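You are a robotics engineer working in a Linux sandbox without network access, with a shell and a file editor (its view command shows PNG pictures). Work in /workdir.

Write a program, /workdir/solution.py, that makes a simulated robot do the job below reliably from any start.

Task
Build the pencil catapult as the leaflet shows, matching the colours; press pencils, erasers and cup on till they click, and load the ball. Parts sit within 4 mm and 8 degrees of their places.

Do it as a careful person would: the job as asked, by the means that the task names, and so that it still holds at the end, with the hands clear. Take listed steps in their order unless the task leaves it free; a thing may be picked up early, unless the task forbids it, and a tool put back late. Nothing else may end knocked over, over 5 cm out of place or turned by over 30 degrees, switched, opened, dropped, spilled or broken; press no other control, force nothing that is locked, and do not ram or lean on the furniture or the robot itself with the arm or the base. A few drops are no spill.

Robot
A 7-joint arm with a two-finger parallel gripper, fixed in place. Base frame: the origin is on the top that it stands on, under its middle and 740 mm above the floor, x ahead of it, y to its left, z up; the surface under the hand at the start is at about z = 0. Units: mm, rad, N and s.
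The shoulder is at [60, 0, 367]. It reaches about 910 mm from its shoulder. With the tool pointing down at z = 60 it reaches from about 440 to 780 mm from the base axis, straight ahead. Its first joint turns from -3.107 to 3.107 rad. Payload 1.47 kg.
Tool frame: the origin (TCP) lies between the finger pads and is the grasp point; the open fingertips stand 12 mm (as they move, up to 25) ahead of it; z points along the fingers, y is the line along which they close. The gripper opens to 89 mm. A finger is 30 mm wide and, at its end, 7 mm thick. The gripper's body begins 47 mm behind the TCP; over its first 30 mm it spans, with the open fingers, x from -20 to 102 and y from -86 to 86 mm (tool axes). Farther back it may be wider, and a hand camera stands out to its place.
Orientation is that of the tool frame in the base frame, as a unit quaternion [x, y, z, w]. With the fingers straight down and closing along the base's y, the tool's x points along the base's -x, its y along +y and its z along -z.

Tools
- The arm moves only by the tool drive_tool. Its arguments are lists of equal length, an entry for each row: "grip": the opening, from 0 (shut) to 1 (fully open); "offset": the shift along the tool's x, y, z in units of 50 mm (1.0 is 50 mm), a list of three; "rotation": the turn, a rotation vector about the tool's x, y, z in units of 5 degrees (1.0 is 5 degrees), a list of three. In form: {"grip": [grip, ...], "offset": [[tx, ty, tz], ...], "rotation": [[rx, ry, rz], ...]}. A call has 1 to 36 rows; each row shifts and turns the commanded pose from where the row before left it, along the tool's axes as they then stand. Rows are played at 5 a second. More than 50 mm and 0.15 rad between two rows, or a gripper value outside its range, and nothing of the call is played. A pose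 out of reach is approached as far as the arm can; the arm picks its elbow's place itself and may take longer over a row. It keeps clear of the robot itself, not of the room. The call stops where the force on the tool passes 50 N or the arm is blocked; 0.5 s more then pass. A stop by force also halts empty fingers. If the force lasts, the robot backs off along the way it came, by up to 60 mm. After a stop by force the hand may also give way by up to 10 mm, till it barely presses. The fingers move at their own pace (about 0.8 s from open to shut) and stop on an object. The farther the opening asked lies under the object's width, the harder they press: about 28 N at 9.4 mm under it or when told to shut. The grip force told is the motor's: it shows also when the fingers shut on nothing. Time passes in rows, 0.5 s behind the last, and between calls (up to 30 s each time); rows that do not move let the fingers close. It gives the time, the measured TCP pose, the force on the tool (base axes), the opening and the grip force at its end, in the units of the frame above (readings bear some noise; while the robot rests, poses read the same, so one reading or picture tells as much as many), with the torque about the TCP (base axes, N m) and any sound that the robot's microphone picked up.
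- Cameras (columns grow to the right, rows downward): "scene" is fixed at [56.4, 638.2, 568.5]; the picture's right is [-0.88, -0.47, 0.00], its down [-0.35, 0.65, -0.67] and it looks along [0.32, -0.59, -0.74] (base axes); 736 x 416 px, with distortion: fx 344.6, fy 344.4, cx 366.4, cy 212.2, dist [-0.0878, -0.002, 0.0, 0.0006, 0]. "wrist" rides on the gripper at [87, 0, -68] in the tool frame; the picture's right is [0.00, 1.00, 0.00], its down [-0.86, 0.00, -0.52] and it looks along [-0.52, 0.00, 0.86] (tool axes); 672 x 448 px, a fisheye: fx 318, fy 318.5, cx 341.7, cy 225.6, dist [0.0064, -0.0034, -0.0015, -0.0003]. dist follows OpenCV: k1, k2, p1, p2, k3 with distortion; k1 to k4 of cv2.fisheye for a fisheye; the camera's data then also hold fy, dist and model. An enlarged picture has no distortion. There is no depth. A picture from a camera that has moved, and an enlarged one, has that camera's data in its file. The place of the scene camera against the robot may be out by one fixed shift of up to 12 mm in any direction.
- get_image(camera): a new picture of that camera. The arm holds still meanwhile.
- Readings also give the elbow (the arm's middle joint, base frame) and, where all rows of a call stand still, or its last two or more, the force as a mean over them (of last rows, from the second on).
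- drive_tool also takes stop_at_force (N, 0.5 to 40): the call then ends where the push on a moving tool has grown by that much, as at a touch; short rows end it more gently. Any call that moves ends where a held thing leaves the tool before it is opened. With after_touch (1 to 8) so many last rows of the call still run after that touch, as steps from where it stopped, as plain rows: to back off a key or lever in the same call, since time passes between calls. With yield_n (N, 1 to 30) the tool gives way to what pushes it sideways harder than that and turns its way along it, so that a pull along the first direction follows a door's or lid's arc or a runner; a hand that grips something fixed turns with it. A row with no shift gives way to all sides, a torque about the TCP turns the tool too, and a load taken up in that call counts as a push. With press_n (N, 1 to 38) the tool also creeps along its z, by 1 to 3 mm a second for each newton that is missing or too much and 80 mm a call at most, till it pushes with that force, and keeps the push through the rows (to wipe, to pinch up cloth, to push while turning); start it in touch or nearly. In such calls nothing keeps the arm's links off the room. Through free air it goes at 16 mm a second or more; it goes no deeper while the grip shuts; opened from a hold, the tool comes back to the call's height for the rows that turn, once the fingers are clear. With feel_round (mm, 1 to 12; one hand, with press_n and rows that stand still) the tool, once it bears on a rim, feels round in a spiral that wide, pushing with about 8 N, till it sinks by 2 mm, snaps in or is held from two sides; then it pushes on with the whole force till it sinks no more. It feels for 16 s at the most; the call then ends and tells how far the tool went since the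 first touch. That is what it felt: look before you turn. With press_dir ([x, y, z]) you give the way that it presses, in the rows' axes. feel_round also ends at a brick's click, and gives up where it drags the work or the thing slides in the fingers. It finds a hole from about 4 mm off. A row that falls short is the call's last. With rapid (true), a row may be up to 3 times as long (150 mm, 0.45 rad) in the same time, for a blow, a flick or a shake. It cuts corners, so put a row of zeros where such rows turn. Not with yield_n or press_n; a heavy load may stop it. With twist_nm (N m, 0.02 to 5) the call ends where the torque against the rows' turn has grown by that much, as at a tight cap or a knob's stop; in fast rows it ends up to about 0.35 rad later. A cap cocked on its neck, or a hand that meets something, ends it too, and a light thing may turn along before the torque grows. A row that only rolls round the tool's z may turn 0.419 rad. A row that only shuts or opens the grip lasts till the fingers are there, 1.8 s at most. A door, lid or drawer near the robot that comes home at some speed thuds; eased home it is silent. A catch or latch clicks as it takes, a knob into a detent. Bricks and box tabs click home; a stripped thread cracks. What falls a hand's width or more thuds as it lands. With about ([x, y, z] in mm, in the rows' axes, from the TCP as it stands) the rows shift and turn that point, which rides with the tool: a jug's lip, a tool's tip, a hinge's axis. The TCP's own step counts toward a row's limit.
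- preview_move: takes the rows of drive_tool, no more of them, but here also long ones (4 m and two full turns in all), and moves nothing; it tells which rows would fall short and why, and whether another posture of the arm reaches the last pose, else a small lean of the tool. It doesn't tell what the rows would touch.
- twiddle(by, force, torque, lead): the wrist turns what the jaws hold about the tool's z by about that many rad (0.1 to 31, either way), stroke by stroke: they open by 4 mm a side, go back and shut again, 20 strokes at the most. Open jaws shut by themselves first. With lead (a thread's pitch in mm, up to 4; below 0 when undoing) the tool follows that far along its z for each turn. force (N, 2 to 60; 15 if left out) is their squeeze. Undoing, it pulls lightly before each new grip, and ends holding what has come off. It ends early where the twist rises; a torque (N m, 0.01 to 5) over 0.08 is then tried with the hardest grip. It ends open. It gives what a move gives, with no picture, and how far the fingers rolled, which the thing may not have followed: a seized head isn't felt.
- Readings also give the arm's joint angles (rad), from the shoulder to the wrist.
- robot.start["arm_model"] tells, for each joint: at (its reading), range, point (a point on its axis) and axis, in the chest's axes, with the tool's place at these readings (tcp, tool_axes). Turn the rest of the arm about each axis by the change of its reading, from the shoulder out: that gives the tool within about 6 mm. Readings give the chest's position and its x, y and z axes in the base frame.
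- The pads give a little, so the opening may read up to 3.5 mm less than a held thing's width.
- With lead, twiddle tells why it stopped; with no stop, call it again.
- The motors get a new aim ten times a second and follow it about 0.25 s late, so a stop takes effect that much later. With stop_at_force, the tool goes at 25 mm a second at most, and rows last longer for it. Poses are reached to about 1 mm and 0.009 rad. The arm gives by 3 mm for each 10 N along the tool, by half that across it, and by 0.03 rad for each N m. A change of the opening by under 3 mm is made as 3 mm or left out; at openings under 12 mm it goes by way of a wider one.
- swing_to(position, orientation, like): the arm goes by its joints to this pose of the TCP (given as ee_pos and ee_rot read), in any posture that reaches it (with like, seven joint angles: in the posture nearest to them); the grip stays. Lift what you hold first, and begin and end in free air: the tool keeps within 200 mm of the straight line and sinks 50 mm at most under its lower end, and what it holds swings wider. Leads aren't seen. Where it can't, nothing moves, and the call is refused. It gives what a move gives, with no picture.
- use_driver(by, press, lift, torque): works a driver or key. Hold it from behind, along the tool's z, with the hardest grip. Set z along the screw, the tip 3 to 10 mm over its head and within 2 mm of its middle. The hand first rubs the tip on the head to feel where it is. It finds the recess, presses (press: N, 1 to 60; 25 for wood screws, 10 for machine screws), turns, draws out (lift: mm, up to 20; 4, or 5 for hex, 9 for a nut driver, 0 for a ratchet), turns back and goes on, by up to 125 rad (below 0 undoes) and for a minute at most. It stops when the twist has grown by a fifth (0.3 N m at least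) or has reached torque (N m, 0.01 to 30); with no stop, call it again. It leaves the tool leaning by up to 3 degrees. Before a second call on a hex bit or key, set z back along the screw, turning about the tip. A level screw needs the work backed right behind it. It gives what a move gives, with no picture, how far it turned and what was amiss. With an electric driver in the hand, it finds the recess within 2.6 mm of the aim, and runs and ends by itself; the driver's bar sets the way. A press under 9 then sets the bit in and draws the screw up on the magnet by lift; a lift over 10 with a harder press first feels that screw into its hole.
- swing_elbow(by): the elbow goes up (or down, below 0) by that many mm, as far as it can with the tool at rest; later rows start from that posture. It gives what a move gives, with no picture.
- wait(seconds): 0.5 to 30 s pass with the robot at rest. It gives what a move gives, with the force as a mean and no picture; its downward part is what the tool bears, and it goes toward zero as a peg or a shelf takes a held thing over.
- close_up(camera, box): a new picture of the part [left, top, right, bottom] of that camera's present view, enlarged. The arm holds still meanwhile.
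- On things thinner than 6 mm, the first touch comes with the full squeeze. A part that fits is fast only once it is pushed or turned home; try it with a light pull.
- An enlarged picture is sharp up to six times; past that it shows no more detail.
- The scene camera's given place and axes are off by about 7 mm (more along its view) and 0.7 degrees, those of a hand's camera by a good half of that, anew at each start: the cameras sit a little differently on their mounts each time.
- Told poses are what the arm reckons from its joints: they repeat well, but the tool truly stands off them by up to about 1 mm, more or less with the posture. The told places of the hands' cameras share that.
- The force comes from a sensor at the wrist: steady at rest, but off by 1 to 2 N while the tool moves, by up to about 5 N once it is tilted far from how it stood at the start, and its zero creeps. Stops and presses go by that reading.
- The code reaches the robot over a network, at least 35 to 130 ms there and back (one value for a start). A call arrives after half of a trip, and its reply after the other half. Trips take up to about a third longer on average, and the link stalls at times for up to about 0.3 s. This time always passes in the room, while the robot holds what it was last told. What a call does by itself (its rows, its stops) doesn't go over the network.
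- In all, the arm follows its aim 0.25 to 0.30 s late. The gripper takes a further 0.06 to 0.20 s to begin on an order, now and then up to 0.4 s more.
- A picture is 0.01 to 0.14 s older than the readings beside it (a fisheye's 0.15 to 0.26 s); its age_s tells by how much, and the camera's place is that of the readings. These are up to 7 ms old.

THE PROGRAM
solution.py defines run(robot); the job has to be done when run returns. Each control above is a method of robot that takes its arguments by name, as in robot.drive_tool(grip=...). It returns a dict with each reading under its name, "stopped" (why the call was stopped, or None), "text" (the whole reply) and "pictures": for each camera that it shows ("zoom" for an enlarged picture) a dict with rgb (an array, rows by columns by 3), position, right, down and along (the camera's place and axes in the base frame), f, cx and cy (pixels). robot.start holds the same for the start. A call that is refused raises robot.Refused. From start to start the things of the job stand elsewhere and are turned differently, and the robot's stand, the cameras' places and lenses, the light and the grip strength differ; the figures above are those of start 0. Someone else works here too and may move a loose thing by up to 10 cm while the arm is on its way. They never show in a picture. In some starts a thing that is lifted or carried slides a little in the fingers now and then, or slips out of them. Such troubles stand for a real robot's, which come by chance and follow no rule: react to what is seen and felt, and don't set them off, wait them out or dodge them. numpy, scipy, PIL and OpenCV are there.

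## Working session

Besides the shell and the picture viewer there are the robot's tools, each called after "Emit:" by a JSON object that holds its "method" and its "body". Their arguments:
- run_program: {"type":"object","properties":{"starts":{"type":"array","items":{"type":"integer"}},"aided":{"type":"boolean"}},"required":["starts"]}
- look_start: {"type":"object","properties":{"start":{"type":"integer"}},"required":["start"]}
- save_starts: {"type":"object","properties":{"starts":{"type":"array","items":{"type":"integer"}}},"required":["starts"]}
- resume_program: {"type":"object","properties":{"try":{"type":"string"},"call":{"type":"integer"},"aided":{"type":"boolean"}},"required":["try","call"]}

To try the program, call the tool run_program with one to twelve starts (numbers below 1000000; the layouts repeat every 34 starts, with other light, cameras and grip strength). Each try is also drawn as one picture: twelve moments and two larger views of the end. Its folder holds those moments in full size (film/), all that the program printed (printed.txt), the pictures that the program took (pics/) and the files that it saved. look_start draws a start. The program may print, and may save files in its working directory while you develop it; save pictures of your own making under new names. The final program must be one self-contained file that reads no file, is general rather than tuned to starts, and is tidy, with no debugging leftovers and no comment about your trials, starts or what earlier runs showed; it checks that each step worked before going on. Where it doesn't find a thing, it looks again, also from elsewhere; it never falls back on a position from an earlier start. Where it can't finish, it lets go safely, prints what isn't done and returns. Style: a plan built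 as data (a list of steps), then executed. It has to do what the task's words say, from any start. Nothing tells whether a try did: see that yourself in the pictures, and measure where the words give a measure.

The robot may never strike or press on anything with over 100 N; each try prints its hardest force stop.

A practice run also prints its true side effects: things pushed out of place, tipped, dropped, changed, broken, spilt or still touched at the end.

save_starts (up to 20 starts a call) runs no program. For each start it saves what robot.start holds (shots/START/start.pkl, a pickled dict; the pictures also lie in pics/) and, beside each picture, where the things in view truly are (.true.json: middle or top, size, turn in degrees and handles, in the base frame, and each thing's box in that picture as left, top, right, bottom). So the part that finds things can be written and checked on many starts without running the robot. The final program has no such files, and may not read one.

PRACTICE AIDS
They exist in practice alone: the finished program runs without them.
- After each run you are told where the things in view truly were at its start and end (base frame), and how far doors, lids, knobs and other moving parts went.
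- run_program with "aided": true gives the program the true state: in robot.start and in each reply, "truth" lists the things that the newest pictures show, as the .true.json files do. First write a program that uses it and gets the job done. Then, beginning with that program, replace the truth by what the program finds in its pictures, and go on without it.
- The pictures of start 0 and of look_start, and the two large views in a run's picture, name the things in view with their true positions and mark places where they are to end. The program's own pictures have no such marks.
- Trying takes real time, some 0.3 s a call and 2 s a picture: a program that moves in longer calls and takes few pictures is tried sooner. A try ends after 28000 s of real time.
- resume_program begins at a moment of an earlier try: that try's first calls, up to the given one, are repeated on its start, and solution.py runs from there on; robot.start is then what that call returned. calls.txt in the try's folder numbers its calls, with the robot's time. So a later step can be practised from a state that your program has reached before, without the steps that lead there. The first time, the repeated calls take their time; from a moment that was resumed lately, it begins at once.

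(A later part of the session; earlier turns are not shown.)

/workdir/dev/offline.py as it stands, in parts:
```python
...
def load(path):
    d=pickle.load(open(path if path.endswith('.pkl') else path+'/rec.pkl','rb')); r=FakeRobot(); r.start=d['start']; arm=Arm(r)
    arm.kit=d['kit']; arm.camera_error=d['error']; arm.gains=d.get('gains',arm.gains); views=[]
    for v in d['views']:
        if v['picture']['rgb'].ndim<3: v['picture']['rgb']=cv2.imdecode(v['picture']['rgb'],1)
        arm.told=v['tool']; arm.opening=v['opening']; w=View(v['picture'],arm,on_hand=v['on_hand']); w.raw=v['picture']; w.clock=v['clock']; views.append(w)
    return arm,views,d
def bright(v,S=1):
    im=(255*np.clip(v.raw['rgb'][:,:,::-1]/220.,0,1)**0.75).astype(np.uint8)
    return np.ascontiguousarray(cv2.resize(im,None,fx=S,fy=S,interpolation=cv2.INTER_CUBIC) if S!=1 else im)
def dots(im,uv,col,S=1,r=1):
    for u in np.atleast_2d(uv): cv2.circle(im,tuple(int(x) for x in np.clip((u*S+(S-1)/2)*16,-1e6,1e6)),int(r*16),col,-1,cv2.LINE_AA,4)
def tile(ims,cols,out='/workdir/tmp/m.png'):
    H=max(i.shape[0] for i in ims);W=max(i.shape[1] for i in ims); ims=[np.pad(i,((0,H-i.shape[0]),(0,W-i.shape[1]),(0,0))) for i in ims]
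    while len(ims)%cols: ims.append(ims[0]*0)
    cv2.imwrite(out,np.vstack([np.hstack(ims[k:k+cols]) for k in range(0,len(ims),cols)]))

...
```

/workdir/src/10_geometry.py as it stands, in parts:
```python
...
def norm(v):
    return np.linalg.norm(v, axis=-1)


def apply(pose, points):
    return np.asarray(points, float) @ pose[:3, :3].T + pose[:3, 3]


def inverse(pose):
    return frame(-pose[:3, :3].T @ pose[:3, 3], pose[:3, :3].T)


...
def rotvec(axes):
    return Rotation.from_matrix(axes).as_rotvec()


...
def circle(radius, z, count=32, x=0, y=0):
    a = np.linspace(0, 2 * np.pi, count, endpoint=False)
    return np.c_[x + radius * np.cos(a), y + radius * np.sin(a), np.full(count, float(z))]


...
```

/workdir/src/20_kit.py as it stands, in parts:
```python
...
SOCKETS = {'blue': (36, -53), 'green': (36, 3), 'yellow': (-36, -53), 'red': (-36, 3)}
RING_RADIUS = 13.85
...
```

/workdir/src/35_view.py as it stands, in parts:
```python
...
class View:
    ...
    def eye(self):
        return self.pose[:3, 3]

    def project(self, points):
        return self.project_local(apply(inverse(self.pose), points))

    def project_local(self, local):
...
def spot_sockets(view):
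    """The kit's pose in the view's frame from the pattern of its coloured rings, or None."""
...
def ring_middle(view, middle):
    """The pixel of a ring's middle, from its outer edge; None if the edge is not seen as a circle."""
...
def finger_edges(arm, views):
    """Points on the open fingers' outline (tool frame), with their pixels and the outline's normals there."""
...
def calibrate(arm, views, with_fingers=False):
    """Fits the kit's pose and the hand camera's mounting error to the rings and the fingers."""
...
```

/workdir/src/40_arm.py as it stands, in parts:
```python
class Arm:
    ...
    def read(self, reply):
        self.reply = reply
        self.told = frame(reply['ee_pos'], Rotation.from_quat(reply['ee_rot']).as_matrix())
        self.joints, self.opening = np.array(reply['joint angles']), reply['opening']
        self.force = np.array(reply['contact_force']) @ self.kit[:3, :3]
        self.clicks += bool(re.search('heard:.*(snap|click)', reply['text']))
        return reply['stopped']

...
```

View /workdir/tmp/m.png

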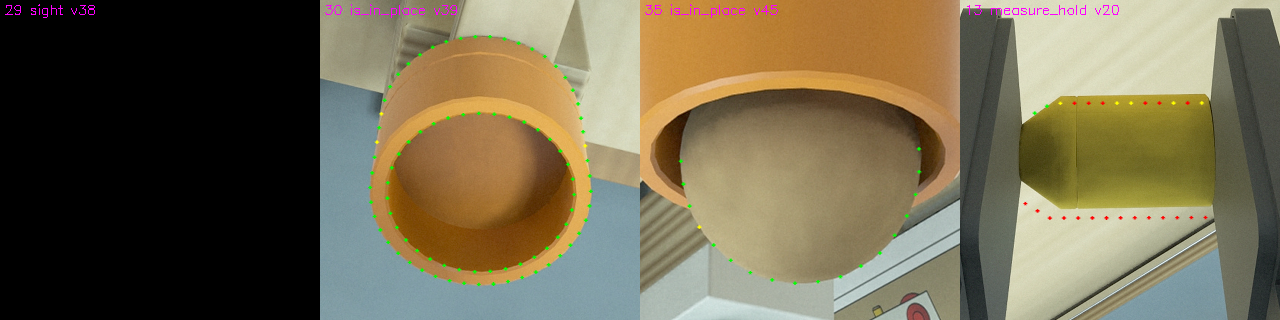

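Emit:
{"method": "run_program", "body": {"starts": [2,3,4,5,6,7,8,9,10,11,12,13]}}

```text
start 2: the program ran to its end; ended at 73 s after 54 calls; force stops 0; side effects: none; picture: runs/020_start2/film.png
truly, at the start (base frame, mm): black spacer tube middle [497.0, 578.0, 8.0], turned 96.0 degrees; black spacer tube middle [502.0, 51.0, 8.0], turned 92.0 degrees; black spacer tube middle [345.0, -70.0, 21.0], turned 176.0 degrees; black spacer tube middle [389.0, 611.0, 29.0], turned 158.0 degrees; notched bearing block middle [358.0, 500.0, 20.0], turned -90.0 degrees; white keeper bar middle [283.0, 500.0, 24.0], turned -90.0 degrees; notched bearing block middle [350.0, 125.0, 20.0], turned -54.0 degrees; white keeper bar middle [283.0, 90.0, 24.0], turned -90.0 degrees; throwing arm middle [216.0, 300.0, 30.0], turned -90.0 degrees; cork ball middle [291.0, -12.0, 22.0], turned 59.0 degrees; red jumbo pencil middle [428.0, 475.0, 63.0], turned -90.0 degrees; red cap eraser middle [222.0, 24.0, 19.0], turned 89.0 degrees; yellow jumbo pencil middle [428.0, 115.0, 63.0], turned -90.0 degrees; yellow cap eraser middle [215.0, 617.0, 19.0], turned -54.0 degrees; green jumbo pencil middle [428.0, 55.0, 63.0], turned -90.0 degrees; green cap eraser middle [140.0, 478.0, 8.0], turned 153.0 degrees
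truly, at the end (base frame, mm): black spacer tube middle [497.0, 578.0, 8.0], turned 96.0 degrees; black spacer tube middle [502.0, 51.0, 8.0], turned 92.0 degrees; black spacer tube middle [389.0, 611.0, 29.0], turned 158.0 degrees; notched bearing block middle [358.0, 500.0, 20.0], turned -90.0 degrees; white keeper bar middle [283.0, 500.0, 24.0], turned -90.0 degrees; throwing arm middle [216.0, 300.0, 30.0], turned -90.0 degrees; red jumbo pencil middle [428.0, 475.0, 63.0], turned -90.0 degrees; yellow jumbo pencil middle [428.0, 115.0, 63.0], turned -90.0 degrees; yellow cap eraser middle [215.0, 617.0, 19.0], turned -54.0 degrees; green jumbo pencil middle [428.0, 55.0, 63.0], turned -90.0 degrees; green cap eraser middle [140.0, 478.0, 8.0], turned 153.0 degrees; blue jumbo pencil middle [428.0, 535.0, 63.0], turned -90.0 degrees; orange throwing cup middle [263.0, 630.0, 22.0], turned -103.0 degrees; catapult base middle [333.0, 295.0, 42.0], turned -90.0 degrees; catapult kit board middle [313.0, 295.0, 16.0], turned -90.0 degrees; catapult leaflet middle [583.0, 295.0, 133.0], turned -90.0 degrees
missing []

start 3: the program ran to its end; ended at 85 s after 58 calls; force stops 0; side effects: none; picture: runs/020_start3/film.png
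truly, at the start (base frame, mm): black spacer tube middle [320.0, 575.0, 8.0], turned -2.0 degrees; black spacer tube middle [417.0, -169.0, 22.0], turned -65.0 degrees; black spacer tube middle [302.0, -77.0, 29.0], turned 63.0 degrees; black spacer tube middle [243.0, 388.0, 29.0], turned -90.0 degrees; notched bearing block middle [350.0, 405.0, 20.0], turned -70.0 degrees; white keeper bar middle [283.0, 400.0, 24.0], turned -90.0 degrees; notched bearing block middle [358.0, -10.0, 20.0], turned -90.0 degrees; white keeper bar middle [283.0, -10.0, 24.0], turned -90.0 degrees; throwing arm middle [216.0, 200.0, 30.0], turned -90.0 degrees; cork ball middle [308.0, -176.0, 11.0], turned -179.0 degrees; red jumbo pencil middle [428.0, 375.0, 63.0], turned -90.0 degrees; red cap eraser middle [194.0, -22.0, 19.0], turned -97.0 degrees; yellow jumbo pencil middle [428.0, 15.0, 63.0], turned -90.0 degrees; yellow cap eraser middle [202.0, 472.0, 19.0], turned -140.0 degrees; green jumbo pencil middle [428.0, -45.0, 63.0], turned -90.0 degrees; green cap eraser middle [151.0, 367.0, 13.0], turned -180.0 degrees
truly, at the end (base frame, mm): black spacer tube middle [320.0, 575.0, 8.0], turned -2.0 degrees; black spacer tube middle [417.0, -169.0, 22.0], turned -65.0 degrees; black spacer tube middle [302.0, -77.0, 29.0], turned 63.0 degrees; black spacer tube middle [243.0, 388.0, 29.0], turned -90.0 degrees; notched bearing block middle [350.0, 405.0, 20.0], turned -70.0 degrees; white keeper bar middle [283.0, 400.0, 24.0], turned -90.0 degrees; notched bearing block middle [358.0, -10.0, 20.0], turned -90.0 degrees; white keeper bar middle [283.0, -10.0, 24.0], turned -90.0 degrees; throwing arm middle [216.0, 200.0, 30.0], turned -90.0 degrees; cork ball middle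 [308.0, -176.0, 11.0], turned -179.0 degrees; red jumbo pencil middle [428.0, 375.0, 63.0], turned -90.0 degrees; red cap eraser middle [194.0, -22.0, 19.0], turned -97.0 degrees; yellow cap eraser middle [202.0, 472.0, 19.0], turned -140.0 degrees; green jumbo pencil middle [428.0, -45.0, 63.0], turned -90.0 degrees; green cap eraser middle [151.0, 367.0, 13.0], turned -180.0 degrees; blue jumbo pencil middle [428.0, 435.0, 63.0], turned -90.0 degrees
missing ['blue pencil', 'green eraser', 'yellow eraser', 'tube', 'tube', 'tube', 'ball']

start 4: the program ran to its end; ended at 44 s after 34 calls; force stops 0; side effects: none; picture: runs/020_start4/film.png
truly, at the start (base frame, mm): black spacer tube middle [324.0, 560.0, 29.0], turned -57.0 degrees; black spacer tube middle [394.0, -25.0, 29.0], turned -15.0 degrees; black spacer tube middle [434.0, -74.0, 29.0], turned 12.0 degrees; black spacer tube middle [396.0, 480.0, 29.0], turned 144.0 degrees; notched bearing block middle [444.0, 331.0, 20.0], turned -94.0 degrees; white keeper bar middle [283.0, 450.0, 24.0], turned -90.0 degrees; notched bearing block middle [358.0, 40.0, 20.0], turned -90.0 degrees; white keeper bar middle [283.0, 40.0, 24.0], turned -90.0 degrees; throwing arm middle [216.0, 250.0, 30.0], turned -90.0 degrees; cork ball middle [311.0, -47.0, 22.0], turned -18.0 degrees; red jumbo pencil middle [428.0, 425.0, 63.0], turned -90.0 degrees; red cap eraser middle [242.0, 26.0, 19.0], turned -131.0 degrees; yellow jumbo pencil middle [428.0, 65.0, 63.0], turned -90.0 degrees; yellow cap eraser middle [196.0, 525.0, 19.0], turned 99.0 degrees; green jumbo pencil middle [428.0, 5.0, 63.0], turned -90.0 degrees; green cap eraser middle [195.0, 448.0, 19.0], turned 33.0 degrees
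truly, at the end (base frame, mm): black spacer tube middle [324.0, 560.0, 29.0], turned -57.0 degrees; black spacer tube middle [394.0, -25.0, 29.0], turned -15.0 degrees; black spacer tube middle [434.0, -74.0, 29.0], turned 12.0 degrees; black spacer tube middle [396.0, 480.0, 29.0], turned 144.0 degrees; notched bearing block middle [444.0, 331.0, 20.0], turned -94.0 degrees; white keeper bar middle [283.0, 450.0, 24.0], turned -90.0 degrees; notched bearing block middle [358.0, 40.0, 20.0], turned -90.0 degrees; white keeper bar middle [283.0, 40.0, 24.0], turned -90.0 degrees; throwing arm middle [216.0, 250.0, 30.0], turned -90.0 degrees; cork ball middle [311.0, -47.0, 22.0], turned -18.0 degrees; red jumbo pencil middle [428.0, 425.0, 63.0], turned -90.0 degrees; red cap eraser middle [242.0, 26.0, 19.0], turned -131.0 degrees; yellow jumbo pencil middle [428.0, 65.0, 63.0], turned -90.0 degrees; yellow cap eraser middle [196.0, 525.0, 19.0], turned 99.0 degrees; green jumbo pencil middle [428.0, 5.0, 63.0], turned -90.0 degrees; green cap eraser middle [195.0, 448.0, 19.0], turned 33.0 degrees
missing []

start 5: the program ran to its end; ended at 39 s after 34 calls; force stops 0; side effects: none; picture: runs/020_start5/film.png
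truly, at the start (base frame, mm): black spacer tube middle [456.0, 524.0, 29.0], turned -172.0 degrees; black spacer tube middle [453.0, -70.0, 29.0], turned 17.0 degrees; black spacer tube middle [392.0, 9.0, 29.0], turned 178.0 degrees; black spacer tube middle [266.0, 559.0, 29.0], turned -157.0 degrees; notched bearing block middle [358.0, 450.0, 20.0], turned -90.0 degrees; white keeper bar middle [283.0, 450.0, 24.0], turned -90.0 degrees; notched bearing block middle [333.0, 38.0, 20.0], turned 104.0 degrees; white keeper bar middle [283.0, 40.0, 24.0], turned -90.0 degrees; throwing arm middle [216.0, 250.0, 30.0], turned -90.0 degrees; cork ball middle [359.0, -92.0, 22.0], turned -58.0 degrees; red jumbo pencil middle [428.0, 425.0, 63.0], turned -90.0 degrees; red cap eraser middle [243.0, -6.0, 19.0], turned 131.0 degrees; yellow jumbo pencil middle [428.0, 65.0, 63.0], turned -90.0 degrees; yellow cap eraser middle [132.0, 505.0, 8.0], turned 46.0 degrees; green jumbo pencil middle [428.0, 5.0, 63.0], turned -90.0 degrees; green cap eraser middle [129.0, 395.0, 8.0], turned 127.0 degrees
truly, at the end (base frame, mm): black spacer tube middle [456.0, 524.0, 29.0], turned -172.0 degrees; black spacer tube middle [453.0, -70.0, 29.0], turned 17.0 degrees; black spacer tube middle [392.0, 9.0, 29.0], turned 178.0 degrees; black spacer tube middle [266.0, 559.0, 29.0], turned -157.0 degrees; notched bearing block middle [358.0, 450.0, 20.0], turned -90.0 degrees; white keeper bar middle [283.0, 450.0, 24.0], turned -90.0 degrees; notched bearing block middle [333.0, 38.0, 20.0], turned 104.0 degrees; white keeper bar middle [283.0, 40.0, 24.0], turned -90.0 degrees; throwing arm middle [216.0, 250.0, 30.0], turned -90.0 degrees; cork ball middle [359.0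, -92.0, 22.0], turned -58.0 degrees; red jumbo pencil middle [428.0, 425.0, 63.0], turned -90.0 degrees; red cap eraser middle [243.0, -6.0, 19.0], turned 131.0 degrees; yellow jumbo pencil middle [428.0, 65.0, 63.0], turned -90.0 degrees; yellow cap eraser middle [132.0, 505.0, 8.0], turned 46.0 degrees; green jumbo pencil middle [428.0, 5.0, 63.0], turned -90.0 degrees; green cap eraser middle [129.0, 395.0, 8.0], turned 127.0 degrees
missing []

start 6: the program ran to its end; ended at 44 s after 40 calls; force stops 0; side effects: none; picture: runs/020_start6/film.png
truly, at the start (base frame, mm): black spacer tube middle [260.0, 671.0, 8.0], turned 63.0 degrees; black spacer tube middle [458.0, 35.0, 29.0], turned -128.0 degrees; black spacer tube middle [457.0, -9.0, 29.0], turned -28.0 degrees; black spacer tube middle [325.0, 586.0, 29.0], turned 167.0 degrees; notched bearing block middle [441.0, 245.0, 20.0], turned 78.0 degrees; white keeper bar middle [283.0, 500.0, 24.0], turned -90.0 degrees; notched bearing block middle [358.0, 90.0, 20.0], turned -90.0 degrees; white keeper bar middle [283.0, 90.0, 24.0], turned -90.0 degrees; throwing arm middle [216.0, 299.0, 30.0], turned -90.0 degrees; cork ball middle [327.0, -20.0, 22.0], turned -152.0 degrees; red jumbo pencil middle [428.0, 475.0, 63.0], turned -90.0 degrees; red cap eraser middle [226.0, 70.0, 19.0], turned 175.0 degrees; yellow jumbo pencil middle [428.0, 115.0, 63.0], turned -90.0 degrees; yellow cap eraser middle [109.0, 561.0, 8.0], turned 147.0 degrees; green jumbo pencil middle [428.0, 55.0, 63.0], turned -90.0 degrees; green cap eraser middle [110.0, 486.0, 8.0], turned 77.0 degrees
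truly, at the end (base frame, mm): black spacer tube middle [260.0, 671.0, 8.0], turned 63.0 degrees; black spacer tube middle [458.0, 35.0, 29.0], turned -128.0 degrees; black spacer tube middle [457.0, -9.0, 29.0], turned -28.0 degrees; black spacer tube middle [325.0, 586.0, 29.0], turned 167.0 degrees; notched bearing block middle [441.0, 245.0, 20.0], turned 78.0 degrees; white keeper bar middle [283.0, 500.0, 24.0], turned -90.0 degrees; throwing arm middle [216.0, 299.0, 30.0], turned -90.0 degrees; red jumbo pencil middle [428.0, 475.0, 63.0], turned -90.0 degrees; red cap eraser middle [226.0, 70.0, 19.0], turned 175.0 degrees; yellow jumbo pencil middle [428.0, 115.0, 63.0], turned -90.0 degrees; yellow cap eraser middle [109.0, 561.0, 8.0], turned 147.0 degrees; green jumbo pencil middle [428.0, 55.0, 63.0], turned -90.0 degrees; green cap eraser middle [110.0, 486.0, 8.0], turned 77.0 degrees; blue jumbo pencil middle [428.0, 535.0, 63.0], turned -90.0 degrees; blue cap eraser middle [203.0, 115.0, 30.0], turned -90.0 degrees; orange throwing cup middle [360.0, 516.0, 22.0], turned -140.0 degrees
missing []

start 7: the program ran to its end; ended at 52 s after 40 calls; force stops 0; side effects: none; picture: runs/020_start7/film.png
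truly, at the start (base frame, mm): black spacer tube middle [461.0, 507.0, 29.0], turned 65.0 degrees; black spacer tube middle [461.0, -39.0, 29.0], turned 30.0 degrees; black spacer tube middle [406.0, -100.0, 29.0], turned -30.0 degrees; black spacer tube middle [264.0, 538.0, 29.0], turned -116.0 degrees; notched bearing block middle [358.0, 450.0, 20.0], turned -90.0 degrees; white keeper bar middle [283.0, 450.0, 24.0], turned -90.0 degrees; notched bearing block middle [452.0, 154.0, 20.0], turned 93.0 degrees; white keeper bar middle [283.0, 40.0, 24.0], turned -90.0 degrees; throwing arm middle [216.0, 250.0, 30.0], turned -90.0 degrees; cork ball middle [277.0, -89.0, 22.0], turned 52.0 degrees; red jumbo pencil middle [428.0, 425.0, 63.0], turned -90.0 degrees; red cap eraser middle [203.0, -32.0, 19.0], turned 41.0 degrees; yellow jumbo pencil middle [428.0, 65.0, 63.0], turned -90.0 degrees; yellow cap eraser middle [171.0, 516.0, 19.0], turned -25.0 degrees; green jumbo pencil middle [428.0, 5.0, 63.0], turned -90.0 degrees; green cap eraser middle [149.0, 436.0, 8.0], turned 163.0 degrees
truly, at the end (base frame, mm): black spacer tube middle [461.0, 507.0, 29.0], turned 65.0 degrees; black spacer tube middle [461.0, -39.0, 29.0], turned 30.0 degrees; black spacer tube middle [406.0, -100.0, 29.0], turned -30.0 degrees; black spacer tube middle [264.0, 538.0, 29.0], turned -116.0 degrees; notched bearing block middle [358.0, 450.0, 20.0], turned -90.0 degrees; white keeper bar middle [283.0, 450.0, 24.0], turned -90.0 degrees; notched bearing block middle [452.0, 154.0, 20.0], turned 93.0 degrees; white keeper bar middle [283.0, 40.0, 24.0], turned -90.0 degrees; throwing arm middle [216.0, 250.0, 30.0], turned -90.0 degrees; cork ball middle [277.0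, -89.0, 22.0], turned 52.0 degrees; red jumbo pencil middle [428.0, 425.0, 63.0], turned -90.0 degrees; red cap eraser middle [203.0, -32.0, 19.0], turned 41.0 degrees; yellow jumbo pencil middle [428.0, 65.0, 63.0], turned -90.0 degrees; yellow cap eraser middle [171.0, 516.0, 19.0], turned -25.0 degrees; green jumbo pencil middle [428.0, 5.0, 63.0], turned -90.0 degrees; green cap eraser middle [149.0, 436.0, 8.0], turned 163.0 degrees
missing []

start 8: the program ran to its end; ended at 86 s after 59 calls; force stops 0; side effects: none; picture: runs/020_start8/film.png
truly, at the start (base frame, mm): black spacer tube middle [333.0, 728.0, 29.0], turned -172.0 degrees; black spacer tube middle [406.0, 57.0, 29.0], turned -176.0 degrees; black spacer tube middle [277.0, 47.0, 29.0], turned 176.0 degrees; black spacer tube middle [273.0, 659.0, 29.0], turned -126.0 degrees; notched bearing block middle [323.0, 562.0, 20.0], turned -79.0 degrees; white keeper bar middle [233.0, 600.0, 24.0], turned -90.0 degrees; notched bearing block middle [296.0, 228.0, 20.0], turned 83.0 degrees; white keeper bar middle [233.0, 190.0, 24.0], turned -90.0 degrees; throwing arm middle [166.0, 400.0, 30.0], turned -90.0 degrees; cork ball middle [322.0, 135.0, 22.0], turned 117.0 degrees; red jumbo pencil middle [378.0, 575.0, 63.0], turned -90.0 degrees; red cap eraser middle [174.0, 98.0, 19.0], turned 68.0 degrees; yellow jumbo pencil middle [378.0, 215.0, 63.0], turned -90.0 degrees; yellow cap eraser middle [189.0, 624.0, 19.0], turned -143.0 degrees; green jumbo pencil middle [378.0, 155.0, 63.0], turned -90.0 degrees; green cap eraser middle [153.0, 575.0, 30.0], turned -90.0 degrees
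truly, at the end (base frame, mm): black spacer tube middle [333.0, 728.0, 29.0], turned -172.0 degrees; black spacer tube middle [406.0, 57.0, 29.0], turned -176.0 degrees; black spacer tube middle [277.0, 47.0, 29.0], turned 176.0 degrees; black spacer tube middle [273.0, 659.0, 29.0], turned -126.0 degrees; notched bearing block middle [323.0, 562.0, 20.0], turned -79.0 degrees; white keeper bar middle [233.0, 600.0, 24.0], turned -90.0 degrees; notched bearing block middle [296.0, 228.0, 20.0], turned 83.0 degrees; white keeper bar middle [233.0, 190.0, 24.0], turned -90.0 degrees; throwing arm middle [166.0, 400.0, 30.0], turned -90.0 degrees; cork ball middle [322.0, 135.0, 22.0], turned 117.0 degrees; red jumbo pencil middle [378.0, 575.0, 63.0], turned -90.0 degrees; red cap eraser middle [174.0, 98.0, 19.0], turned 68.0 degrees; yellow jumbo pencil middle [378.0, 215.0, 63.0], turned -90.0 degrees; yellow cap eraser middle [189.0, 624.0, 19.0], turned -143.0 degrees; green jumbo pencil middle [378.0, 155.0, 63.0], turned -90.0 degrees; green cap eraser middle [153.0, 575.0, 30.0], turned -90.0 degrees
missing ['blue pencil', 'green pencil', 'yellow pencil', 'red pencil', 'throwing arm', 'keeper', 'keeper', 'block', 'block', 'cup', 'blue eraser', 'green eraser', 'yellow eraser', 'red eraser', 'tube', 'tube', 'tube', 'tube', 'ball']

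start 9: the program ran to its end; ended at 40 s after 36 calls; force stops 0; side effects: none; picture: runs/020_start9/film.png
truly, at the start (base frame, mm): black spacer tube middle [448.0, 674.0, 8.0], turned -7.0 degrees; black spacer tube middle [397.0, -69.0, 22.0], turned -72.0 degrees; black spacer tube middle [336.0, -33.0, 29.0], turned -68.0 degrees; black spacer tube middle [462.0, 578.0, 29.0], turned -146.0 degrees; notched bearing block middle [358.0, 500.0, 20.0], turned -90.0 degrees; white keeper bar middle [283.0, 500.0, 24.0], turned -90.0 degrees; notched bearing block middle [358.0, 90.0, 20.0], turned -90.0 degrees; white keeper bar middle [283.0, 90.0, 24.0], turned -90.0 degrees; throwing arm middle [216.0, 300.0, 30.0], turned -90.0 degrees; cork ball middle [296.0, -28.0, 22.0], turned 147.0 degrees; red jumbo pencil middle [428.0, 475.0, 63.0], turned -90.0 degrees; red cap eraser middle [216.0, -7.0, 19.0], turned 176.0 degrees; yellow jumbo pencil middle [428.0, 115.0, 63.0], turned -90.0 degrees; yellow cap eraser middle [190.0, 571.0, 19.0], turned 126.0 degrees; green jumbo pencil middle [428.0, 55.0, 63.0], turned -90.0 degrees; green cap eraser middle [203.0, 475.0, 30.0], turned -90.0 degrees
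truly, at the end (base frame, mm): black spacer tube middle [448.0, 674.0, 8.0], turned -7.0 degrees; black spacer tube middle [397.0, -69.0, 22.0], turned -72.0 degrees; black spacer tube middle [336.0, -33.0, 29.0], turned -68.0 degrees; black spacer tube middle [462.0, 578.0, 29.0], turned -146.0 degrees; notched bearing block middle [358.0, 500.0, 20.0], turned -90.0 degrees; white keeper bar middle [283.0, 500.0, 24.0], turned -90.0 degrees; notched bearing block middle [358.0, 90.0, 20.0], turned -90.0 degrees; white keeper bar middle [283.0, 90.0, 24.0], turned -90.0 degrees; throwing arm middle [216.0, 300.0, 30.0], turned -90.0 degrees; cork ball middle [296.0, -28.0, 22.0], turned 147.0 degrees; red jumbo pencil middle [428.0, 475.0, 63.0], turned -90.0 degrees; red cap eraser middle [216.0, -7.0, 19.0], turned 176.0 degrees; yellow jumbo pencil middle [428.0, 115.0, 63.0], turned -90.0 degrees; yellow cap eraser middle [190.0, 571.0, 19.0], turned 126.0 degrees; green jumbo pencil middle [428.0, 55.0, 63.0], turned -90.0 degrees; green cap eraser middle [203.0, 475.0, 30.0], turned -90.0 degrees
missing []

start 10: the program ran to its end; ended at 77 s after 55 calls; force stops 0; side effects: none; picture: runs/020_start10/film.png
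truly, at the start (base frame, mm): black spacer tube middle [456.0, 675.0, 29.0], turned 50.0 degrees; black spacer tube middle [452.0, 62.0, 29.0], turned -62.0 degrees; black spacer tube middle [268.0, 45.0, 29.0], turned -110.0 degrees; black spacer tube middle [279.0, 716.0, 8.0], turned 172.0 degrees; notched bearing block middle [448.0, 393.0, 20.0], turned -81.0 degrees; white keeper bar middle [283.0, 550.0, 24.0], turned -90.0 degrees; notched bearing block middle [358.0, 140.0, 20.0], turned -90.0 degrees; white keeper bar middle [283.0, 140.0, 24.0], turned -90.0 degrees; throwing arm middle [216.0, 350.0, 30.0], turned -90.0 degrees; cork ball middle [441.0, 8.0, 22.0], turned -162.0 degrees; red jumbo pencil middle [428.0, 525.0, 63.0], turned -90.0 degrees; red cap eraser middle [224.0, 54.0, 19.0], turned -109.0 degrees; yellow jumbo pencil middle [428.0, 165.0, 63.0], turned -90.0 degrees; yellow cap eraser middle [236.0, 571.0, 19.0], turned 23.0 degrees; green jumbo pencil middle [428.0, 105.0, 63.0], turned -90.0 degrees; green cap eraser middle [145.0, 547.0, 8.0], turned 99.0 degrees
truly, at the end (base frame, mm): black spacer tube middle [456.0, 675.0, 29.0], turned 50.0 degrees; black spacer tube middle [452.0, 62.0, 29.0], turned -62.0 degrees; black spacer tube middle [268.0, 45.0, 29.0], turned -110.0 degrees; black spacer tube middle [279.0, 716.0, 8.0], turned 172.0 degrees; notched bearing block middle [448.0, 393.0, 20.0], turned -81.0 degrees; white keeper bar middle [283.0, 550.0, 24.0], turned -90.0 degrees; notched bearing block middle [358.0, 140.0, 20.0], turned -90.0 degrees; white keeper bar middle [283.0, 140.0, 24.0], turned -90.0 degrees; throwing arm middle [216.0, 350.0, 30.0], turned -90.0 degrees; cork ball middle [441.0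, 8.0, 22.0], turned -162.0 degrees; red jumbo pencil middle [428.0, 525.0, 63.0], turned -90.0 degrees; red cap eraser middle [224.0, 54.0, 19.0], turned -109.0 degrees; yellow jumbo pencil middle [428.0, 165.0, 63.0], turned -90.0 degrees; yellow cap eraser middle [236.0, 571.0, 19.0], turned 23.0 degrees; green jumbo pencil middle [428.0, 105.0, 63.0], turned -90.0 degrees; green cap eraser middle [145.0, 547.0, 8.0], turned 99.0 degrees
missing ['tube']

start 11: the program ran to its end; ended at 39 s after 33 calls; force stops 0; side effects: none; picture: runs/020_start11/film.png
truly, at the start (base frame, mm): black spacer tube middle [322.0, 691.0, 29.0], turned -4.0 degrees; black spacer tube middle [438.0, 12.0, 29.0], turned -76.0 degrees; black spacer tube middle [403.0, 53.0, 29.0], turned -175.0 degrees; black spacer tube middle [245.0, 720.0, 8.0], turned -67.0 degrees; notched bearing block middle [358.0, 550.0, 20.0], turned -90.0 degrees; white keeper bar middle [283.0, 550.0, 24.0], turned -90.0 degrees; notched bearing block middle [358.0, 140.0, 20.0], turned -90.0 degrees; white keeper bar middle [283.0, 140.0, 24.0], turned -90.0 degrees; throwing arm middle [216.0, 350.0, 30.0], turned -90.0 degrees; cork ball middle [313.0, 12.0, 22.0], turned -38.0 degrees; red jumbo pencil middle [428.0, 525.0, 63.0], turned -90.0 degrees; red cap eraser middle [223.0, 99.0, 19.0], turned 33.0 degrees; yellow jumbo pencil middle [428.0, 165.0, 63.0], turned -90.0 degrees; yellow cap eraser middle [115.0, 556.0, 8.0], turned 153.0 degrees; green jumbo pencil middle [428.0, 105.0, 63.0], turned -90.0 degrees; green cap eraser middle [203.0, 525.0, 30.0], turned -90.0 degrees
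truly, at the end (base frame, mm): black spacer tube middle [322.0, 691.0, 29.0], turned -4.0 degrees; black spacer tube middle [438.0, 12.0, 29.0], turned -76.0 degrees; black spacer tube middle [403.0, 53.0, 29.0], turned -175.0 degrees; black spacer tube middle [245.0, 720.0, 8.0], turned -67.0 degrees; notched bearing block middle [358.0, 550.0, 20.0], turned -90.0 degrees; white keeper bar middle [283.0, 550.0, 24.0], turned -90.0 degrees; notched bearing block middle [358.0, 140.0, 20.0], turned -90.0 degrees; white keeper bar middle [283.0, 140.0, 24.0], turned -90.0 degrees; throwing arm middle [216.0, 350.0, 30.0], turned -90.0 degrees; cork ball middle [313.0, 12.0, 22.0], turned -38.0 degrees; red jumbo pencil middle [428.0, 525.0, 63.0], turned -90.0 degrees; red cap eraser middle [223.0, 99.0, 19.0], turned 33.0 degrees; yellow jumbo pencil middle [428.0, 165.0, 63.0], turned -90.0 degrees; yellow cap eraser middle [115.0, 556.0, 8.0], turned 153.0 degrees; green jumbo pencil middle [428.0, 105.0, 63.0], turned -90.0 degrees; green cap eraser middle [203.0, 525.0, 30.0], turned -90.0 degrees
missing []

start 12: the program ran to its end; ended at 45 s after 36 calls; force stops 0; side effects: none; picture: runs/020_start12/film.png
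truly, at the start (base frame, mm): black spacer tube middle [374.0, 730.0, 29.0], turned 77.0 degrees; black spacer tube middle [432.0, 171.0, 8.0], turned -90.0 degrees; black spacer tube middle [338.0, 93.0, 29.0], turned 78.0 degrees; black spacer tube middle [345.0, 661.0, 29.0], turned -118.0 degrees; notched bearing block middle [308.0, 600.0, 20.0], turned -90.0 degrees; white keeper bar middle [233.0, 600.0, 24.0], turned -90.0 degrees; notched bearing block middle [308.0, 190.0, 20.0], turned -90.0 degrees; white keeper bar middle [233.0, 190.0, 24.0], turned -90.0 degrees; throwing arm middle [166.0, 400.0, 30.0], turned -90.0 degrees; cork ball middle [246.0, 73.0, 22.0], turned 104.0 degrees; red jumbo pencil middle [378.0, 575.0, 63.0], turned -90.0 degrees; red cap eraser middle [155.0, 124.0, 19.0], turned -124.0 degrees; yellow jumbo pencil middle [378.0, 215.0, 63.0], turned -90.0 degrees; yellow cap eraser middle [188.0, 615.0, 19.0], turned 34.0 degrees; green jumbo pencil middle [378.0, 155.0, 63.0], turned -90.0 degrees; green cap eraser middle [90.0, 538.0, 8.0], turned 102.0 degrees
truly, at the end (base frame, mm): black spacer tube middle [374.0, 730.0, 29.0], turned 77.0 degrees; black spacer tube middle [432.0, 171.0, 8.0], turned -90.0 degrees; black spacer tube middle [338.0, 93.0, 29.0], turned 78.0 degrees; black spacer tube middle [345.0, 661.0, 29.0], turned -118.0 degrees; notched bearing block middle [308.0, 600.0, 20.0], turned -90.0 degrees; white keeper bar middle [233.0, 600.0, 24.0], turned -90.0 degrees; notched bearing block middle [308.0, 190.0, 20.0], turned -90.0 degrees; white keeper bar middle [233.0, 190.0, 24.0], turned -90.0 degrees; throwing arm middle [166.0, 400.0, 30.0], turned -90.0 degrees; cork ball middle [246.0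, 73.0, 22.0], turned 104.0 degrees; red jumbo pencil middle [378.0, 575.0, 63.0], turned -90.0 degrees; red cap eraser middle [155.0, 124.0, 19.0], turned -124.0 degrees; yellow jumbo pencil middle [378.0, 215.0, 63.0], turned -90.0 degrees; yellow cap eraser middle [188.0, 615.0, 19.0], turned 34.0 degrees; green jumbo pencil middle [378.0, 155.0, 63.0], turned -90.0 degrees; green cap eraser middle [90.0, 538.0, 8.0], turned 102.0 degrees
missing []

start 13: the program ran to its end; ended at 78 s after 55 calls; force stops 0; side effects: none; picture: runs/020_start13/film.png
truly, at the start (base frame, mm): black spacer tube middle [356.0, 574.0, 29.0], turned 35.0 degrees; black spacer tube middle [239.0, -104.0, 29.0], turned 43.0 degrees; black spacer tube middle [371.0, -120.0, 22.0], turned -130.0 degrees; black spacer tube middle [287.0, 578.0, 29.0], turned 80.0 degrees; notched bearing block middle [364.0, 419.0, 20.0], turned -54.0 degrees; white keeper bar middle [283.0, 450.0, 24.0], turned -90.0 degrees; notched bearing block middle [358.0, 40.0, 20.0], turned -90.0 degrees; white keeper bar middle [283.0, 40.0, 24.0], turned -90.0 degrees; throwing arm middle [216.0, 249.0, 30.0], turned -90.0 degrees; cork ball middle [472.0, -113.0, 11.0], turned 49.0 degrees; red jumbo pencil middle [428.0, 425.0, 63.0], turned -90.0 degrees; red cap eraser middle [226.0, 4.0, 19.0], turned 144.0 degrees; yellow jumbo pencil middle [428.0, 65.0, 63.0], turned -90.0 degrees; yellow cap eraser middle [107.0, 464.0, 8.0], turned -74.0 degrees; green jumbo pencil middle [428.0, 5.0, 63.0], turned -90.0 degrees; green cap eraser middle [203.0, 425.0, 30.0], turned -90.0 degrees
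truly, at the end (base frame, mm): black spacer tube middle [356.0, 574.0, 29.0], turned 35.0 degrees; black spacer tube middle [239.0, -104.0, 29.0], turned 43.0 degrees; black spacer tube middle [371.0, -120.0, 22.0], turned -130.0 degrees; black spacer tube middle [287.0, 578.0, 29.0], turned 80.0 degrees; notched bearing block middle [364.0, 419.0, 20.0], turned -54.0 degrees; white keeper bar middle [283.0, 450.0, 24.0], turned -90.0 degrees; notched bearing block middle [358.0, 40.0, 20.0], turned -90.0 degrees; white keeper bar middle [283.0, 40.0, 24.0], turned -90.0 degrees; throwing arm middle [216.0, 249.0, 30.0], turned -90.0 degrees; red jumbo pencil middle [428.0, 425.0, 63.0], turned -90.0 degrees; red cap eraser middle [226.0, 4.0, 19.0], turned 144.0 degrees; yellow cap eraser middle [107.0, 464.0, 8.0], turned -74.0 degrees; green cap eraser middle [203.0, 425.0, 30.0], turned -90.0 degrees; blue jumbo pencil middle [428.0, 485.0, 63.0], turned -90.0 degrees; blue cap eraser middle [243.0, 71.0, 19.0], turned 111.0 degrees; orange throwing cup middle [423.0, 589.0, 22.0], turned -148.0 degrees
missing []
```

```bash
cd /workdir; for s in 2 3 4 5 6 7 8 9 10 11 12 13; do echo -n "$s "; grep "^time" runs/020_start$s/log.txt; grep -c REFUSED runs/020_start$s/log.txt; done | paste - -; cat runs/020_start8/log.txt | head -30 | cut -c1-150; python3 - <<'E'
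import json,glob
d=json.load(open(glob.glob('/workdir/shots/3/pics/*wrist*.true.json')[0])); print(type(d), (d if isinstance(d,list) else list(d.values()))[0])
E
```

```text
2 time 125.86780977249146 72.5 [332.75 295.36   0.06] [ 2.15 -1.86 10.23] [0.2  0.5  0.11] [0.82 0.8  0.79]	0
3 time 183.44649815559387 84.9 [333.9  196.08   0.08] [-3.19 -1.77  2.72] [-0.12  2.14  1.08] [0.96 0.95 0.96]	0
4 time 101.28932523727417 43.4 [333.33 243.84   0.3 ] [1.32 0.15 5.33] [ 0.31  0.33 -0.39] [0.88 0.87 0.84]	0
5 time 94.61415839195251 39.0 [333.5  245.12   0.2 ] [ 0.17 -0.81 -5.18] [ 0.29 -0.22 -0.14] [0.98 0.99 0.99]	0
6 time 111.56631278991699 44.3 [332.89 295.24   0.45] [-4.49 -0.63  1.59] [-0.17  0.42 -0.4 ] [0.83 0.86 0.91]	0
7 time 117.84976506233215 51.4 [333.16 244.81   0.17] [-0.43  0.31  5.06] [-0.18  0.13 -0.13] [0.9  0.91 0.91]	0
8 time 165.26043438911438 85.8 [282.33 394.02   0.01] [-6.49 -3.99  8.38] [-1.17  3.51 -0.7 ] [0.97 0.98 0.99]	0
9 time 99.23078036308289 40.4 [333.29 296.39   0.21] [ 2.03  2.21 -5.78] [-0.21  0.28 -0.1 ] [1.01 0.98 0.96]	0
10 time 129.9294912815094 76.7 [332.45 345.61   0.22] [-2.83 -0.03 -2.97] [ 0.38  0.01 -0.15] [0.93 0.91 0.9 ]	0
11 time 91.9378490447998 38.4 [333.49 345.39  -0.22] [-2.25  4.28 -4.58] [ 0.26  0.27 -0.  ] [1.03 1.01 1.04]	0
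12 time 87.74915409088135 44.7 [283.08 393.93  -0.19] [-0.61  0.74  6.31] [ 0.05  0.56 -0.38] [0.83 0.86 0.86]	0
13 time 151.0278708934784 77.6 [332.98 244.25   0.69] [ 2.18  0.94 -1.4 ] [-0.3   0.23 -0.24] [0.91 0.87 0.86]	0
   swing t=1.4 [ 26.6 -34.2 166.3] q=[ 0.83  0.21  0.04  2.29  0.34  0.78 -2.2 ] dq=0.04 op=88.8
   swing t=6.1 [ 13.9  -1.5 166.9] q=[ 1.02  0.33  0.01  2.09 -0.01  0.94 -0.02] dq=0.01 op=88.8
   swing t=9.6 [ 20.9 -42.9 166.6] q=[ 0.92  0.12 -0.02  2.42  0.37  0.63  1.29] dq=0.03 op=88.8
   swing t=13.2 [-50.7  61.7 173.2] q=[ 1.63  0.95 -0.21  1.28 -0.41  1.8   2.57] dq=0.01 op=88.8
   swing t=14.1 [-50.8  62.6 113.2] q=[ 1.61  1.08 -0.2   1.23 -0.39  1.74  2.61] dq=0.01 op=88.8
   swing t=17.7 [-173.4    0.4  200.9] q=[ 1.51 -0.05  0.04  2.52 -0.41  0.7   1.83] dq=0.04 op=88.8
   swing t=21.1 [ 21.5  55.  190.9] q=[ 0.9   0.29 -0.09  2.31 -1.53 -0.27  0.91] dq=0.04 op=88.8
   swing t=23.1 [ -28.3 -283.8  179. ] q=[ 0.37  0.62 -0.3   2.11 -2.68 -1.24  0.03] dq=0.00 op=88.8
   swing t=26.6 [146.5 -78.1 183. ] q=[ 0.68  0.21 -0.15  2.38 -1.57 -0.08  1.35] dq=0.03 op=88.8
   swing t=28.8 [ -30.8 -228.9  200.5] q=[ 0.87 -0.22  0.11  2.68 -0.39  1.09  2.59] dq=0.04 op=88.8
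   swing t=31.3 [  41.7 -184.9  179.1] q=[ 1.08  0.15 -0.03  2.43 -0.74  1.14  2.6 ] dq=0.01 op=88.8
   swing t=34.8 [-21.9 215.  157.9] q=[ 1.31  0.6   0.08  1.96 -2.09  0.68  2.52] dq=0.05 op=88.8
   swing t=38.9 [-51.8 256.5 210.3] q=[ 1.35  0.54 -0.03  1.85 -0.43  0.27  0.63] dq=0.01 op=88.8
   swing t=42.2 [-120.2  262.9  211.2] q=[ 1.45  0.78 -0.03  1.25  0.02  1.11  1.74] dq=0.03 op=88.8
   swing t=61.5 [-142.   -14.5  201.6] q=[ 1.33 -0.08  0.03  2.53 -0.    0.69  2.37] dq=0.03 op=88.8
   swing t=65.2 [153.4 -81.2 186.4] q=[ 0.5   0.26 -0.09  2.44 -1.26 -0.31  1.15] dq=0.05 op=88.8
   swing t=67.5 [ -56.7 -360.5  209.3] q=[-0.32  0.59 -0.21  2.33 -2.61 -1.3   0.02] dq=0.02 op=88.8
   swing t=68.5 [ -56.1 -360.2  149.3] q=[-0.35  0.79 -0.19  2.25 -2.57 -1.21 -0.07] dq=0.02 op=88.8
   swing t=71.0 [  -3.7 -386.2  179.4] q=[-0.54  0.48 -0.08  2.35 -2.52 -1.05  0.22] dq=0.03 op=88.8
   swing t=73.9 [  59.2 -322.3  199.7] q=[-0.33  0.02 -0.04  2.66 -2.16 -0.64  0.84] dq=0.03 op=88.8
   swing t=78.6 [ 13.5 185.  157.8] q=[ 1.29  0.78 -0.02  2.21  0.21 -0.89 -0.02] dq=0.02 op=88.8
   swing t=81.3 [-43.4 179.3 157.8] q=[ 1.13  0.74  0.04  2.29 -0.28 -0.94  0.01] dq=0.02 op=88.8
   swing t=84.7 [-76.5 160.5 149.5] q=[ 0.82  0.93  0.06  1.83 -1.52 -0.93  0.44] dq=0.03 op=88.8
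time 165.26043438911438 85.8 [282.33 394.02   0.01] [-6.49 -3.99  8.38] [-1.17  3.51 -0.7 ] [0.97 0.98 0.99]
thing blue pencil None None
thing green pencil None None
thing yellow pencil None None
thing red pencil None None
thing throwing arm None None
thing keeper None None
<class 'dict'> 0.0
```

```bash
cd /workdir; cat > tmp/c.py <<'E'
exec(open('/workdir/dev/offline.py').read())
ims=[]
for s in map(int,sys.argv[1:]):
    arm,views,d=load(f'runs/020_start{s}' if s>1 else f'runs/011_start{s}')
    k0=[k for k,v in enumerate(views) if v.clock>0][0]; vs=views[k0:k0+4]
    arm.camera_error=np.eye(4)
    calibrate(arm,vs[:1]); 
    r=calibrate(arm,vs); a=(arm.kit[:3,3],arm.camera_error[:3,3],np.degrees(rotvec(arm.camera_error[:3,:3])),len(r),np.abs(r).max().round(1))
    r=calibrate(arm,vs,True); print(s,k0,*a,'|',arm.kit[:3,3],arm.camera_error[:3,3],np.degrees(rotvec(arm.camera_error[:3,:3])),len(r),np.abs(r).max().round(1), vs[0].focal, vs[0].centre)
    if s in (3,8):
        print(r.round(1))
        pts,pix,nor=finger_edges(arm,vs)
        for v in vs[:3]:
            im=bright(v); dots(im,pix,(0,0,255)); dots(im,v.project_local(apply(inverse(arm.mount@arm.camera_error),pts)),(0,255,0))
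            for c in SOCKETS.values(): dots(im,v.project(circle(RING_RADIUS,28,16,*c)),(255,0,255))
            ims.append(im)
if ims: tile(ims,3)
E
python3 tmp/c.py 0 1 2 3 4 5 6 7 8 9 10 11 12 13
```

```text
0 1 [332.81 395.1    0.17] [-0.5  -3.86  3.81] [0.03 0.53 0.19] 39 1.3 | [332.9  395.09   0.15] [-1.46 -4.39  4.11] [-0.09  0.75  0.4 ] 69 1.9 [318.  318.5] [341.7 225.6]
1 1 [282.46 394.57   0.14] [-0.42  0.67  0.36] [-0.26  0.24  0.24] 39 1.0 | [282.23 394.59   0.12] [-1.46  0.56  0.9 ] [-0.27  0.54 -0.11] 69 1.3 [318.  318.5] [341.7 225.6]
2 2 [332.62 295.38   0.05] [ 3.09 -2.1  10.11] [ 0.13  0.29 -0.12] 31 2.5 | [332.7  295.36   0.03] [ 2.38 -1.01 10.67] [0.43 0.45 0.03] 61 2.7 [318.  318.5] [341.7 225.6]
3 1 [333.64 196.16   0.12] [ 4.43 -2.22  1.65] [-0.27  0.36  0.14] 39 1.1 | [333.4  196.22   0.13] [ 3.73 -2.31  1.64] [-0.29  0.58 -0.25] 69 1.5 [318.  318.5] [341.7 225.6]
[ 0.7 -0.3  0.6 -0.   0.8  0.1  0.7  0.1 -0.6  0.6 -0.3  0.1 -0.7  0.9 -0.5  0.8  0.8 -0.8  0.7 -0.7  0.8 -0.6  0.7 -0.3 -0.7 -0.  -0.4 -0.  -0.7  0.2 -0.4 -0.1  1.1  0.7  0.5  0.1  0.5 -0.   0.
  0.1  0.3  0.4 -0.6 -0.3 -0.3 -0.9 -0.6 -0.3 -0.  -1.   0.5 -1.   0.1 -0.4 -0.2 -0.  -0.  -0.5 -0.6 -0.5 -0.2  0.2  0.2  0.9 -0.6  0.4 -0.7  1.5 -0.6]
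4 1 [333.01 243.87   0.32] [ 1.93 -0.74  4.3 ] [ 0.06  0.25 -0.99] 31 2.5 | [333.3  243.84   0.3 ] [1.25 0.25 5.3 ] [ 0.34  0.35 -0.44] 61 1.8 [318.  318.5] [341.7 225.6]
5 1 [333.41 245.14   0.26] [-0.11 -1.17 -5.89] [ 0.17 -0.13 -0.32] 39 1.5 | [333.5  245.13   0.2 ] [ 0.19 -0.79 -5.15] [ 0.29 -0.22 -0.13] 69 1.5 [318.  318.5] [341.7 225.6]Traceback (most recent call last):
  File "/workdir/tmp/c.py", line 7, in <module>
    calibrate(arm,vs[:1]);
    ~~~~~~~~~^^^^^^^^^^^^
  File "/workdir/src/35_view.py", line 163, in calibrate
    raise Trouble('the sockets are not in sight')
Trouble: the sockets are not in sight
```

View /workdir/tmp/m.png

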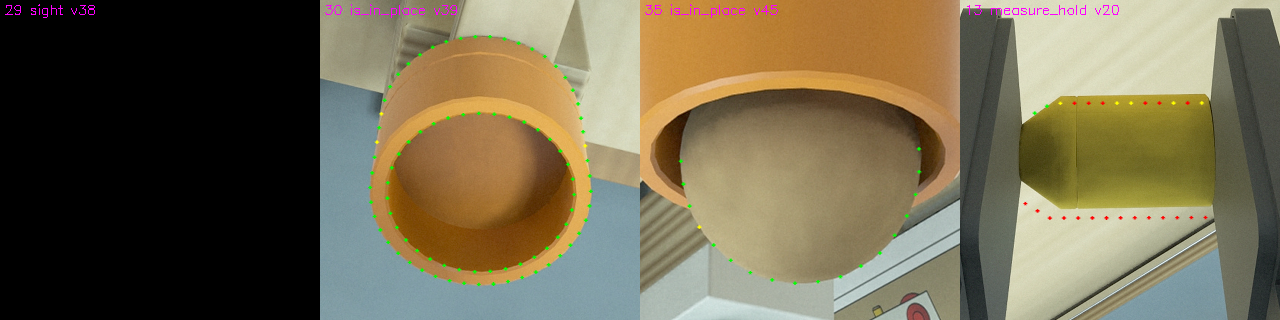

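```bash
cd /workdir; cat > tmp/c.py <<'E'
exec(open('/workdir/dev/offline.py').read())
ims=[]
for s in map(int,sys.argv[1:]):
    arm,views,d=load(f'runs/020_start{s}' if s>1 else f'runs/011_start{s}')
    k0=[k for k,v in enumerate(views) if v.clock>0 and norm(v.eye-(0,-25,52))<230][0]; vs=views[k0:k0+4]
    arm.camera_error=np.eye(4)
    n=[]
    for v in vs:
        off=spot_sockets(v); n.append((off is not None, sum(ring_middle(v,apply(np.eye(4) if off is None else off,(*c,28))) is not None for c in SOCKETS.values())))
    calibrate(arm,vs); r=calibrate(arm,vs,True)
    out=[]
    for f in (0.98,0.99,1,1.01,1.02):
        for v in vs: v.focal=np.array([318,318.5])*f
        k,e=arm.kit,arm.camera_error; rr=calibrate(arm,vs,True); out.append((rr**2).sum().round()); arm.kit,arm.camera_error=k,e
    for v in vs: v.focal=np.array([318,318.5])
    print(s,k0,[(int(a),b) for a,b in n],arm.kit[:3,3],arm.camera_error[:3,3],np.degrees(rotvec(arm.camera_error[:3,:3])),np.abs(r).max().round(1), np.array(out))
    if any(b<4 or not a for a,b in n):
        for v,(a,b) in zip(vs,n):
          if b<4 or not a:
            im=bright(v,2)
            for c in SOCKETS.values(): dots(im,v.project(circle(RING_RADIUS,28,16,*c)),(255,0,255),S=2)
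            c=(v.project(np.array([0,-25,28.]))*2).astype(int); im=np.pad(im,((200,200),(200,200),(0,0)))[c[1]+30:c[1]+370,c[0]+30:c[0]+370].copy(); cv2.putText(im,f'{s} {a} {b}',(3,14),0,0.5,(0,255,255)); ims.append(im)
if ims: tile(ims[:12],4)
E
python3 tmp/c.py 0 1 2 3 4 5 6 7 8 9 10 11 12 13
```

```text
0 1 [(1, 4), (1, 4), (1, 4), (1, 4)] [332.89 395.09   0.15] [-1.52 -4.38  4.09] [-0.09  0.77  0.37] 1.9 [39. 24. 22. 30. 47.]
1 1 [(1, 4), (1, 4), (1, 4), (1, 4)] [282.23 394.6    0.12] [-1.46  0.55  0.89] [-0.27  0.54 -0.12] 1.3 [30. 18. 19. 30. 47.]
2 2 [(1, 4), (0, 3), (1, 4), (1, 4)] [332.69 295.36   0.03] [ 2.35 -1.01 10.66] [0.43 0.46 0.02] 2.7 [33. 20. 14. 21. 35.]
3 1 [(1, 4), (1, 4), (1, 4), (1, 4)] [333.39 196.23   0.14] [ 3.67 -2.36  1.63] [-0.3   0.6  -0.26] 1.5 [51. 31. 22. 27. 39.]
4 1 [(1, 4), (0, 4), (1, 4), (1, 4)] [333.29 243.84   0.3 ] [1.19 0.26 5.3 ] [ 0.34  0.37 -0.46] 1.8 [35. 24. 24. 33. 56.]
5 1 [(1, 4), (1, 4), (1, 4), (1, 4)] [333.5  245.13   0.21] [ 0.2  -0.81 -5.17] [ 0.29 -0.23 -0.13] 1.3 [19. 10. 13. 27. 53.]
6 4 [(1, 4), (1, 4), (1, 4), (1, 4)] [333.08 295.22   0.46] [-3.88  0.53  1.56] [ 0.12  0.23 -0.01] 1.0 [20.  9. 10. 24. 48.]
7 1 [(1, 4), (1, 4), (1, 4), (1, 4)] [333.15 244.81   0.16] [-0.49  0.34  5.08] [-0.17  0.15 -0.13] 1.3 [22. 14. 15. 23. 43.]
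8 1 [(1, 4), (1, 4), (1, 4), (1, 4)] [283.35 394.07   0.38] [6.62 0.75 6.33] [-0.07  0.11  0.09] 1.7 [30. 19. 21. 33. 58.]
9 1 [(1, 4), (1, 4), (1, 4), (0, 4)] [333.29 296.39   0.22] [ 1.98  2.42 -5.83] [-0.16  0.29 -0.09] 1.5 [26. 14.  7. 12. 26.]
10 1 [(1, 4), (0, 4), (1, 4), (1, 4)] [332.4  345.61   0.22] [-3.02  0.39 -2.93] [ 0.47  0.07 -0.23] 1.2 [15.  7. 12. 21. 41.]
11 1 [(1, 4), (1, 4), (0, 4), (1, 4)] [333.53 345.37  -0.17] [-1.97  4.38 -4.66] [0.28 0.18 0.1 ] 1.2 [15. 12. 11. 16. 30.]
12 1 [(1, 4), (1, 4), (1, 4), (1, 4)] [283.06 393.93  -0.19] [-0.71  0.77  6.34] [ 0.06  0.59 -0.42] 1.6 [31. 13. 12. 26. 50.]
13 1 [(1, 4), (0, 4), (1, 4), (1, 4)] [332.83 244.27   0.68] [ 1.84  1.81 -1.28] [-0.08  0.35 -0.56] 1.6 [20. 16. 17. 30. 52.]
```

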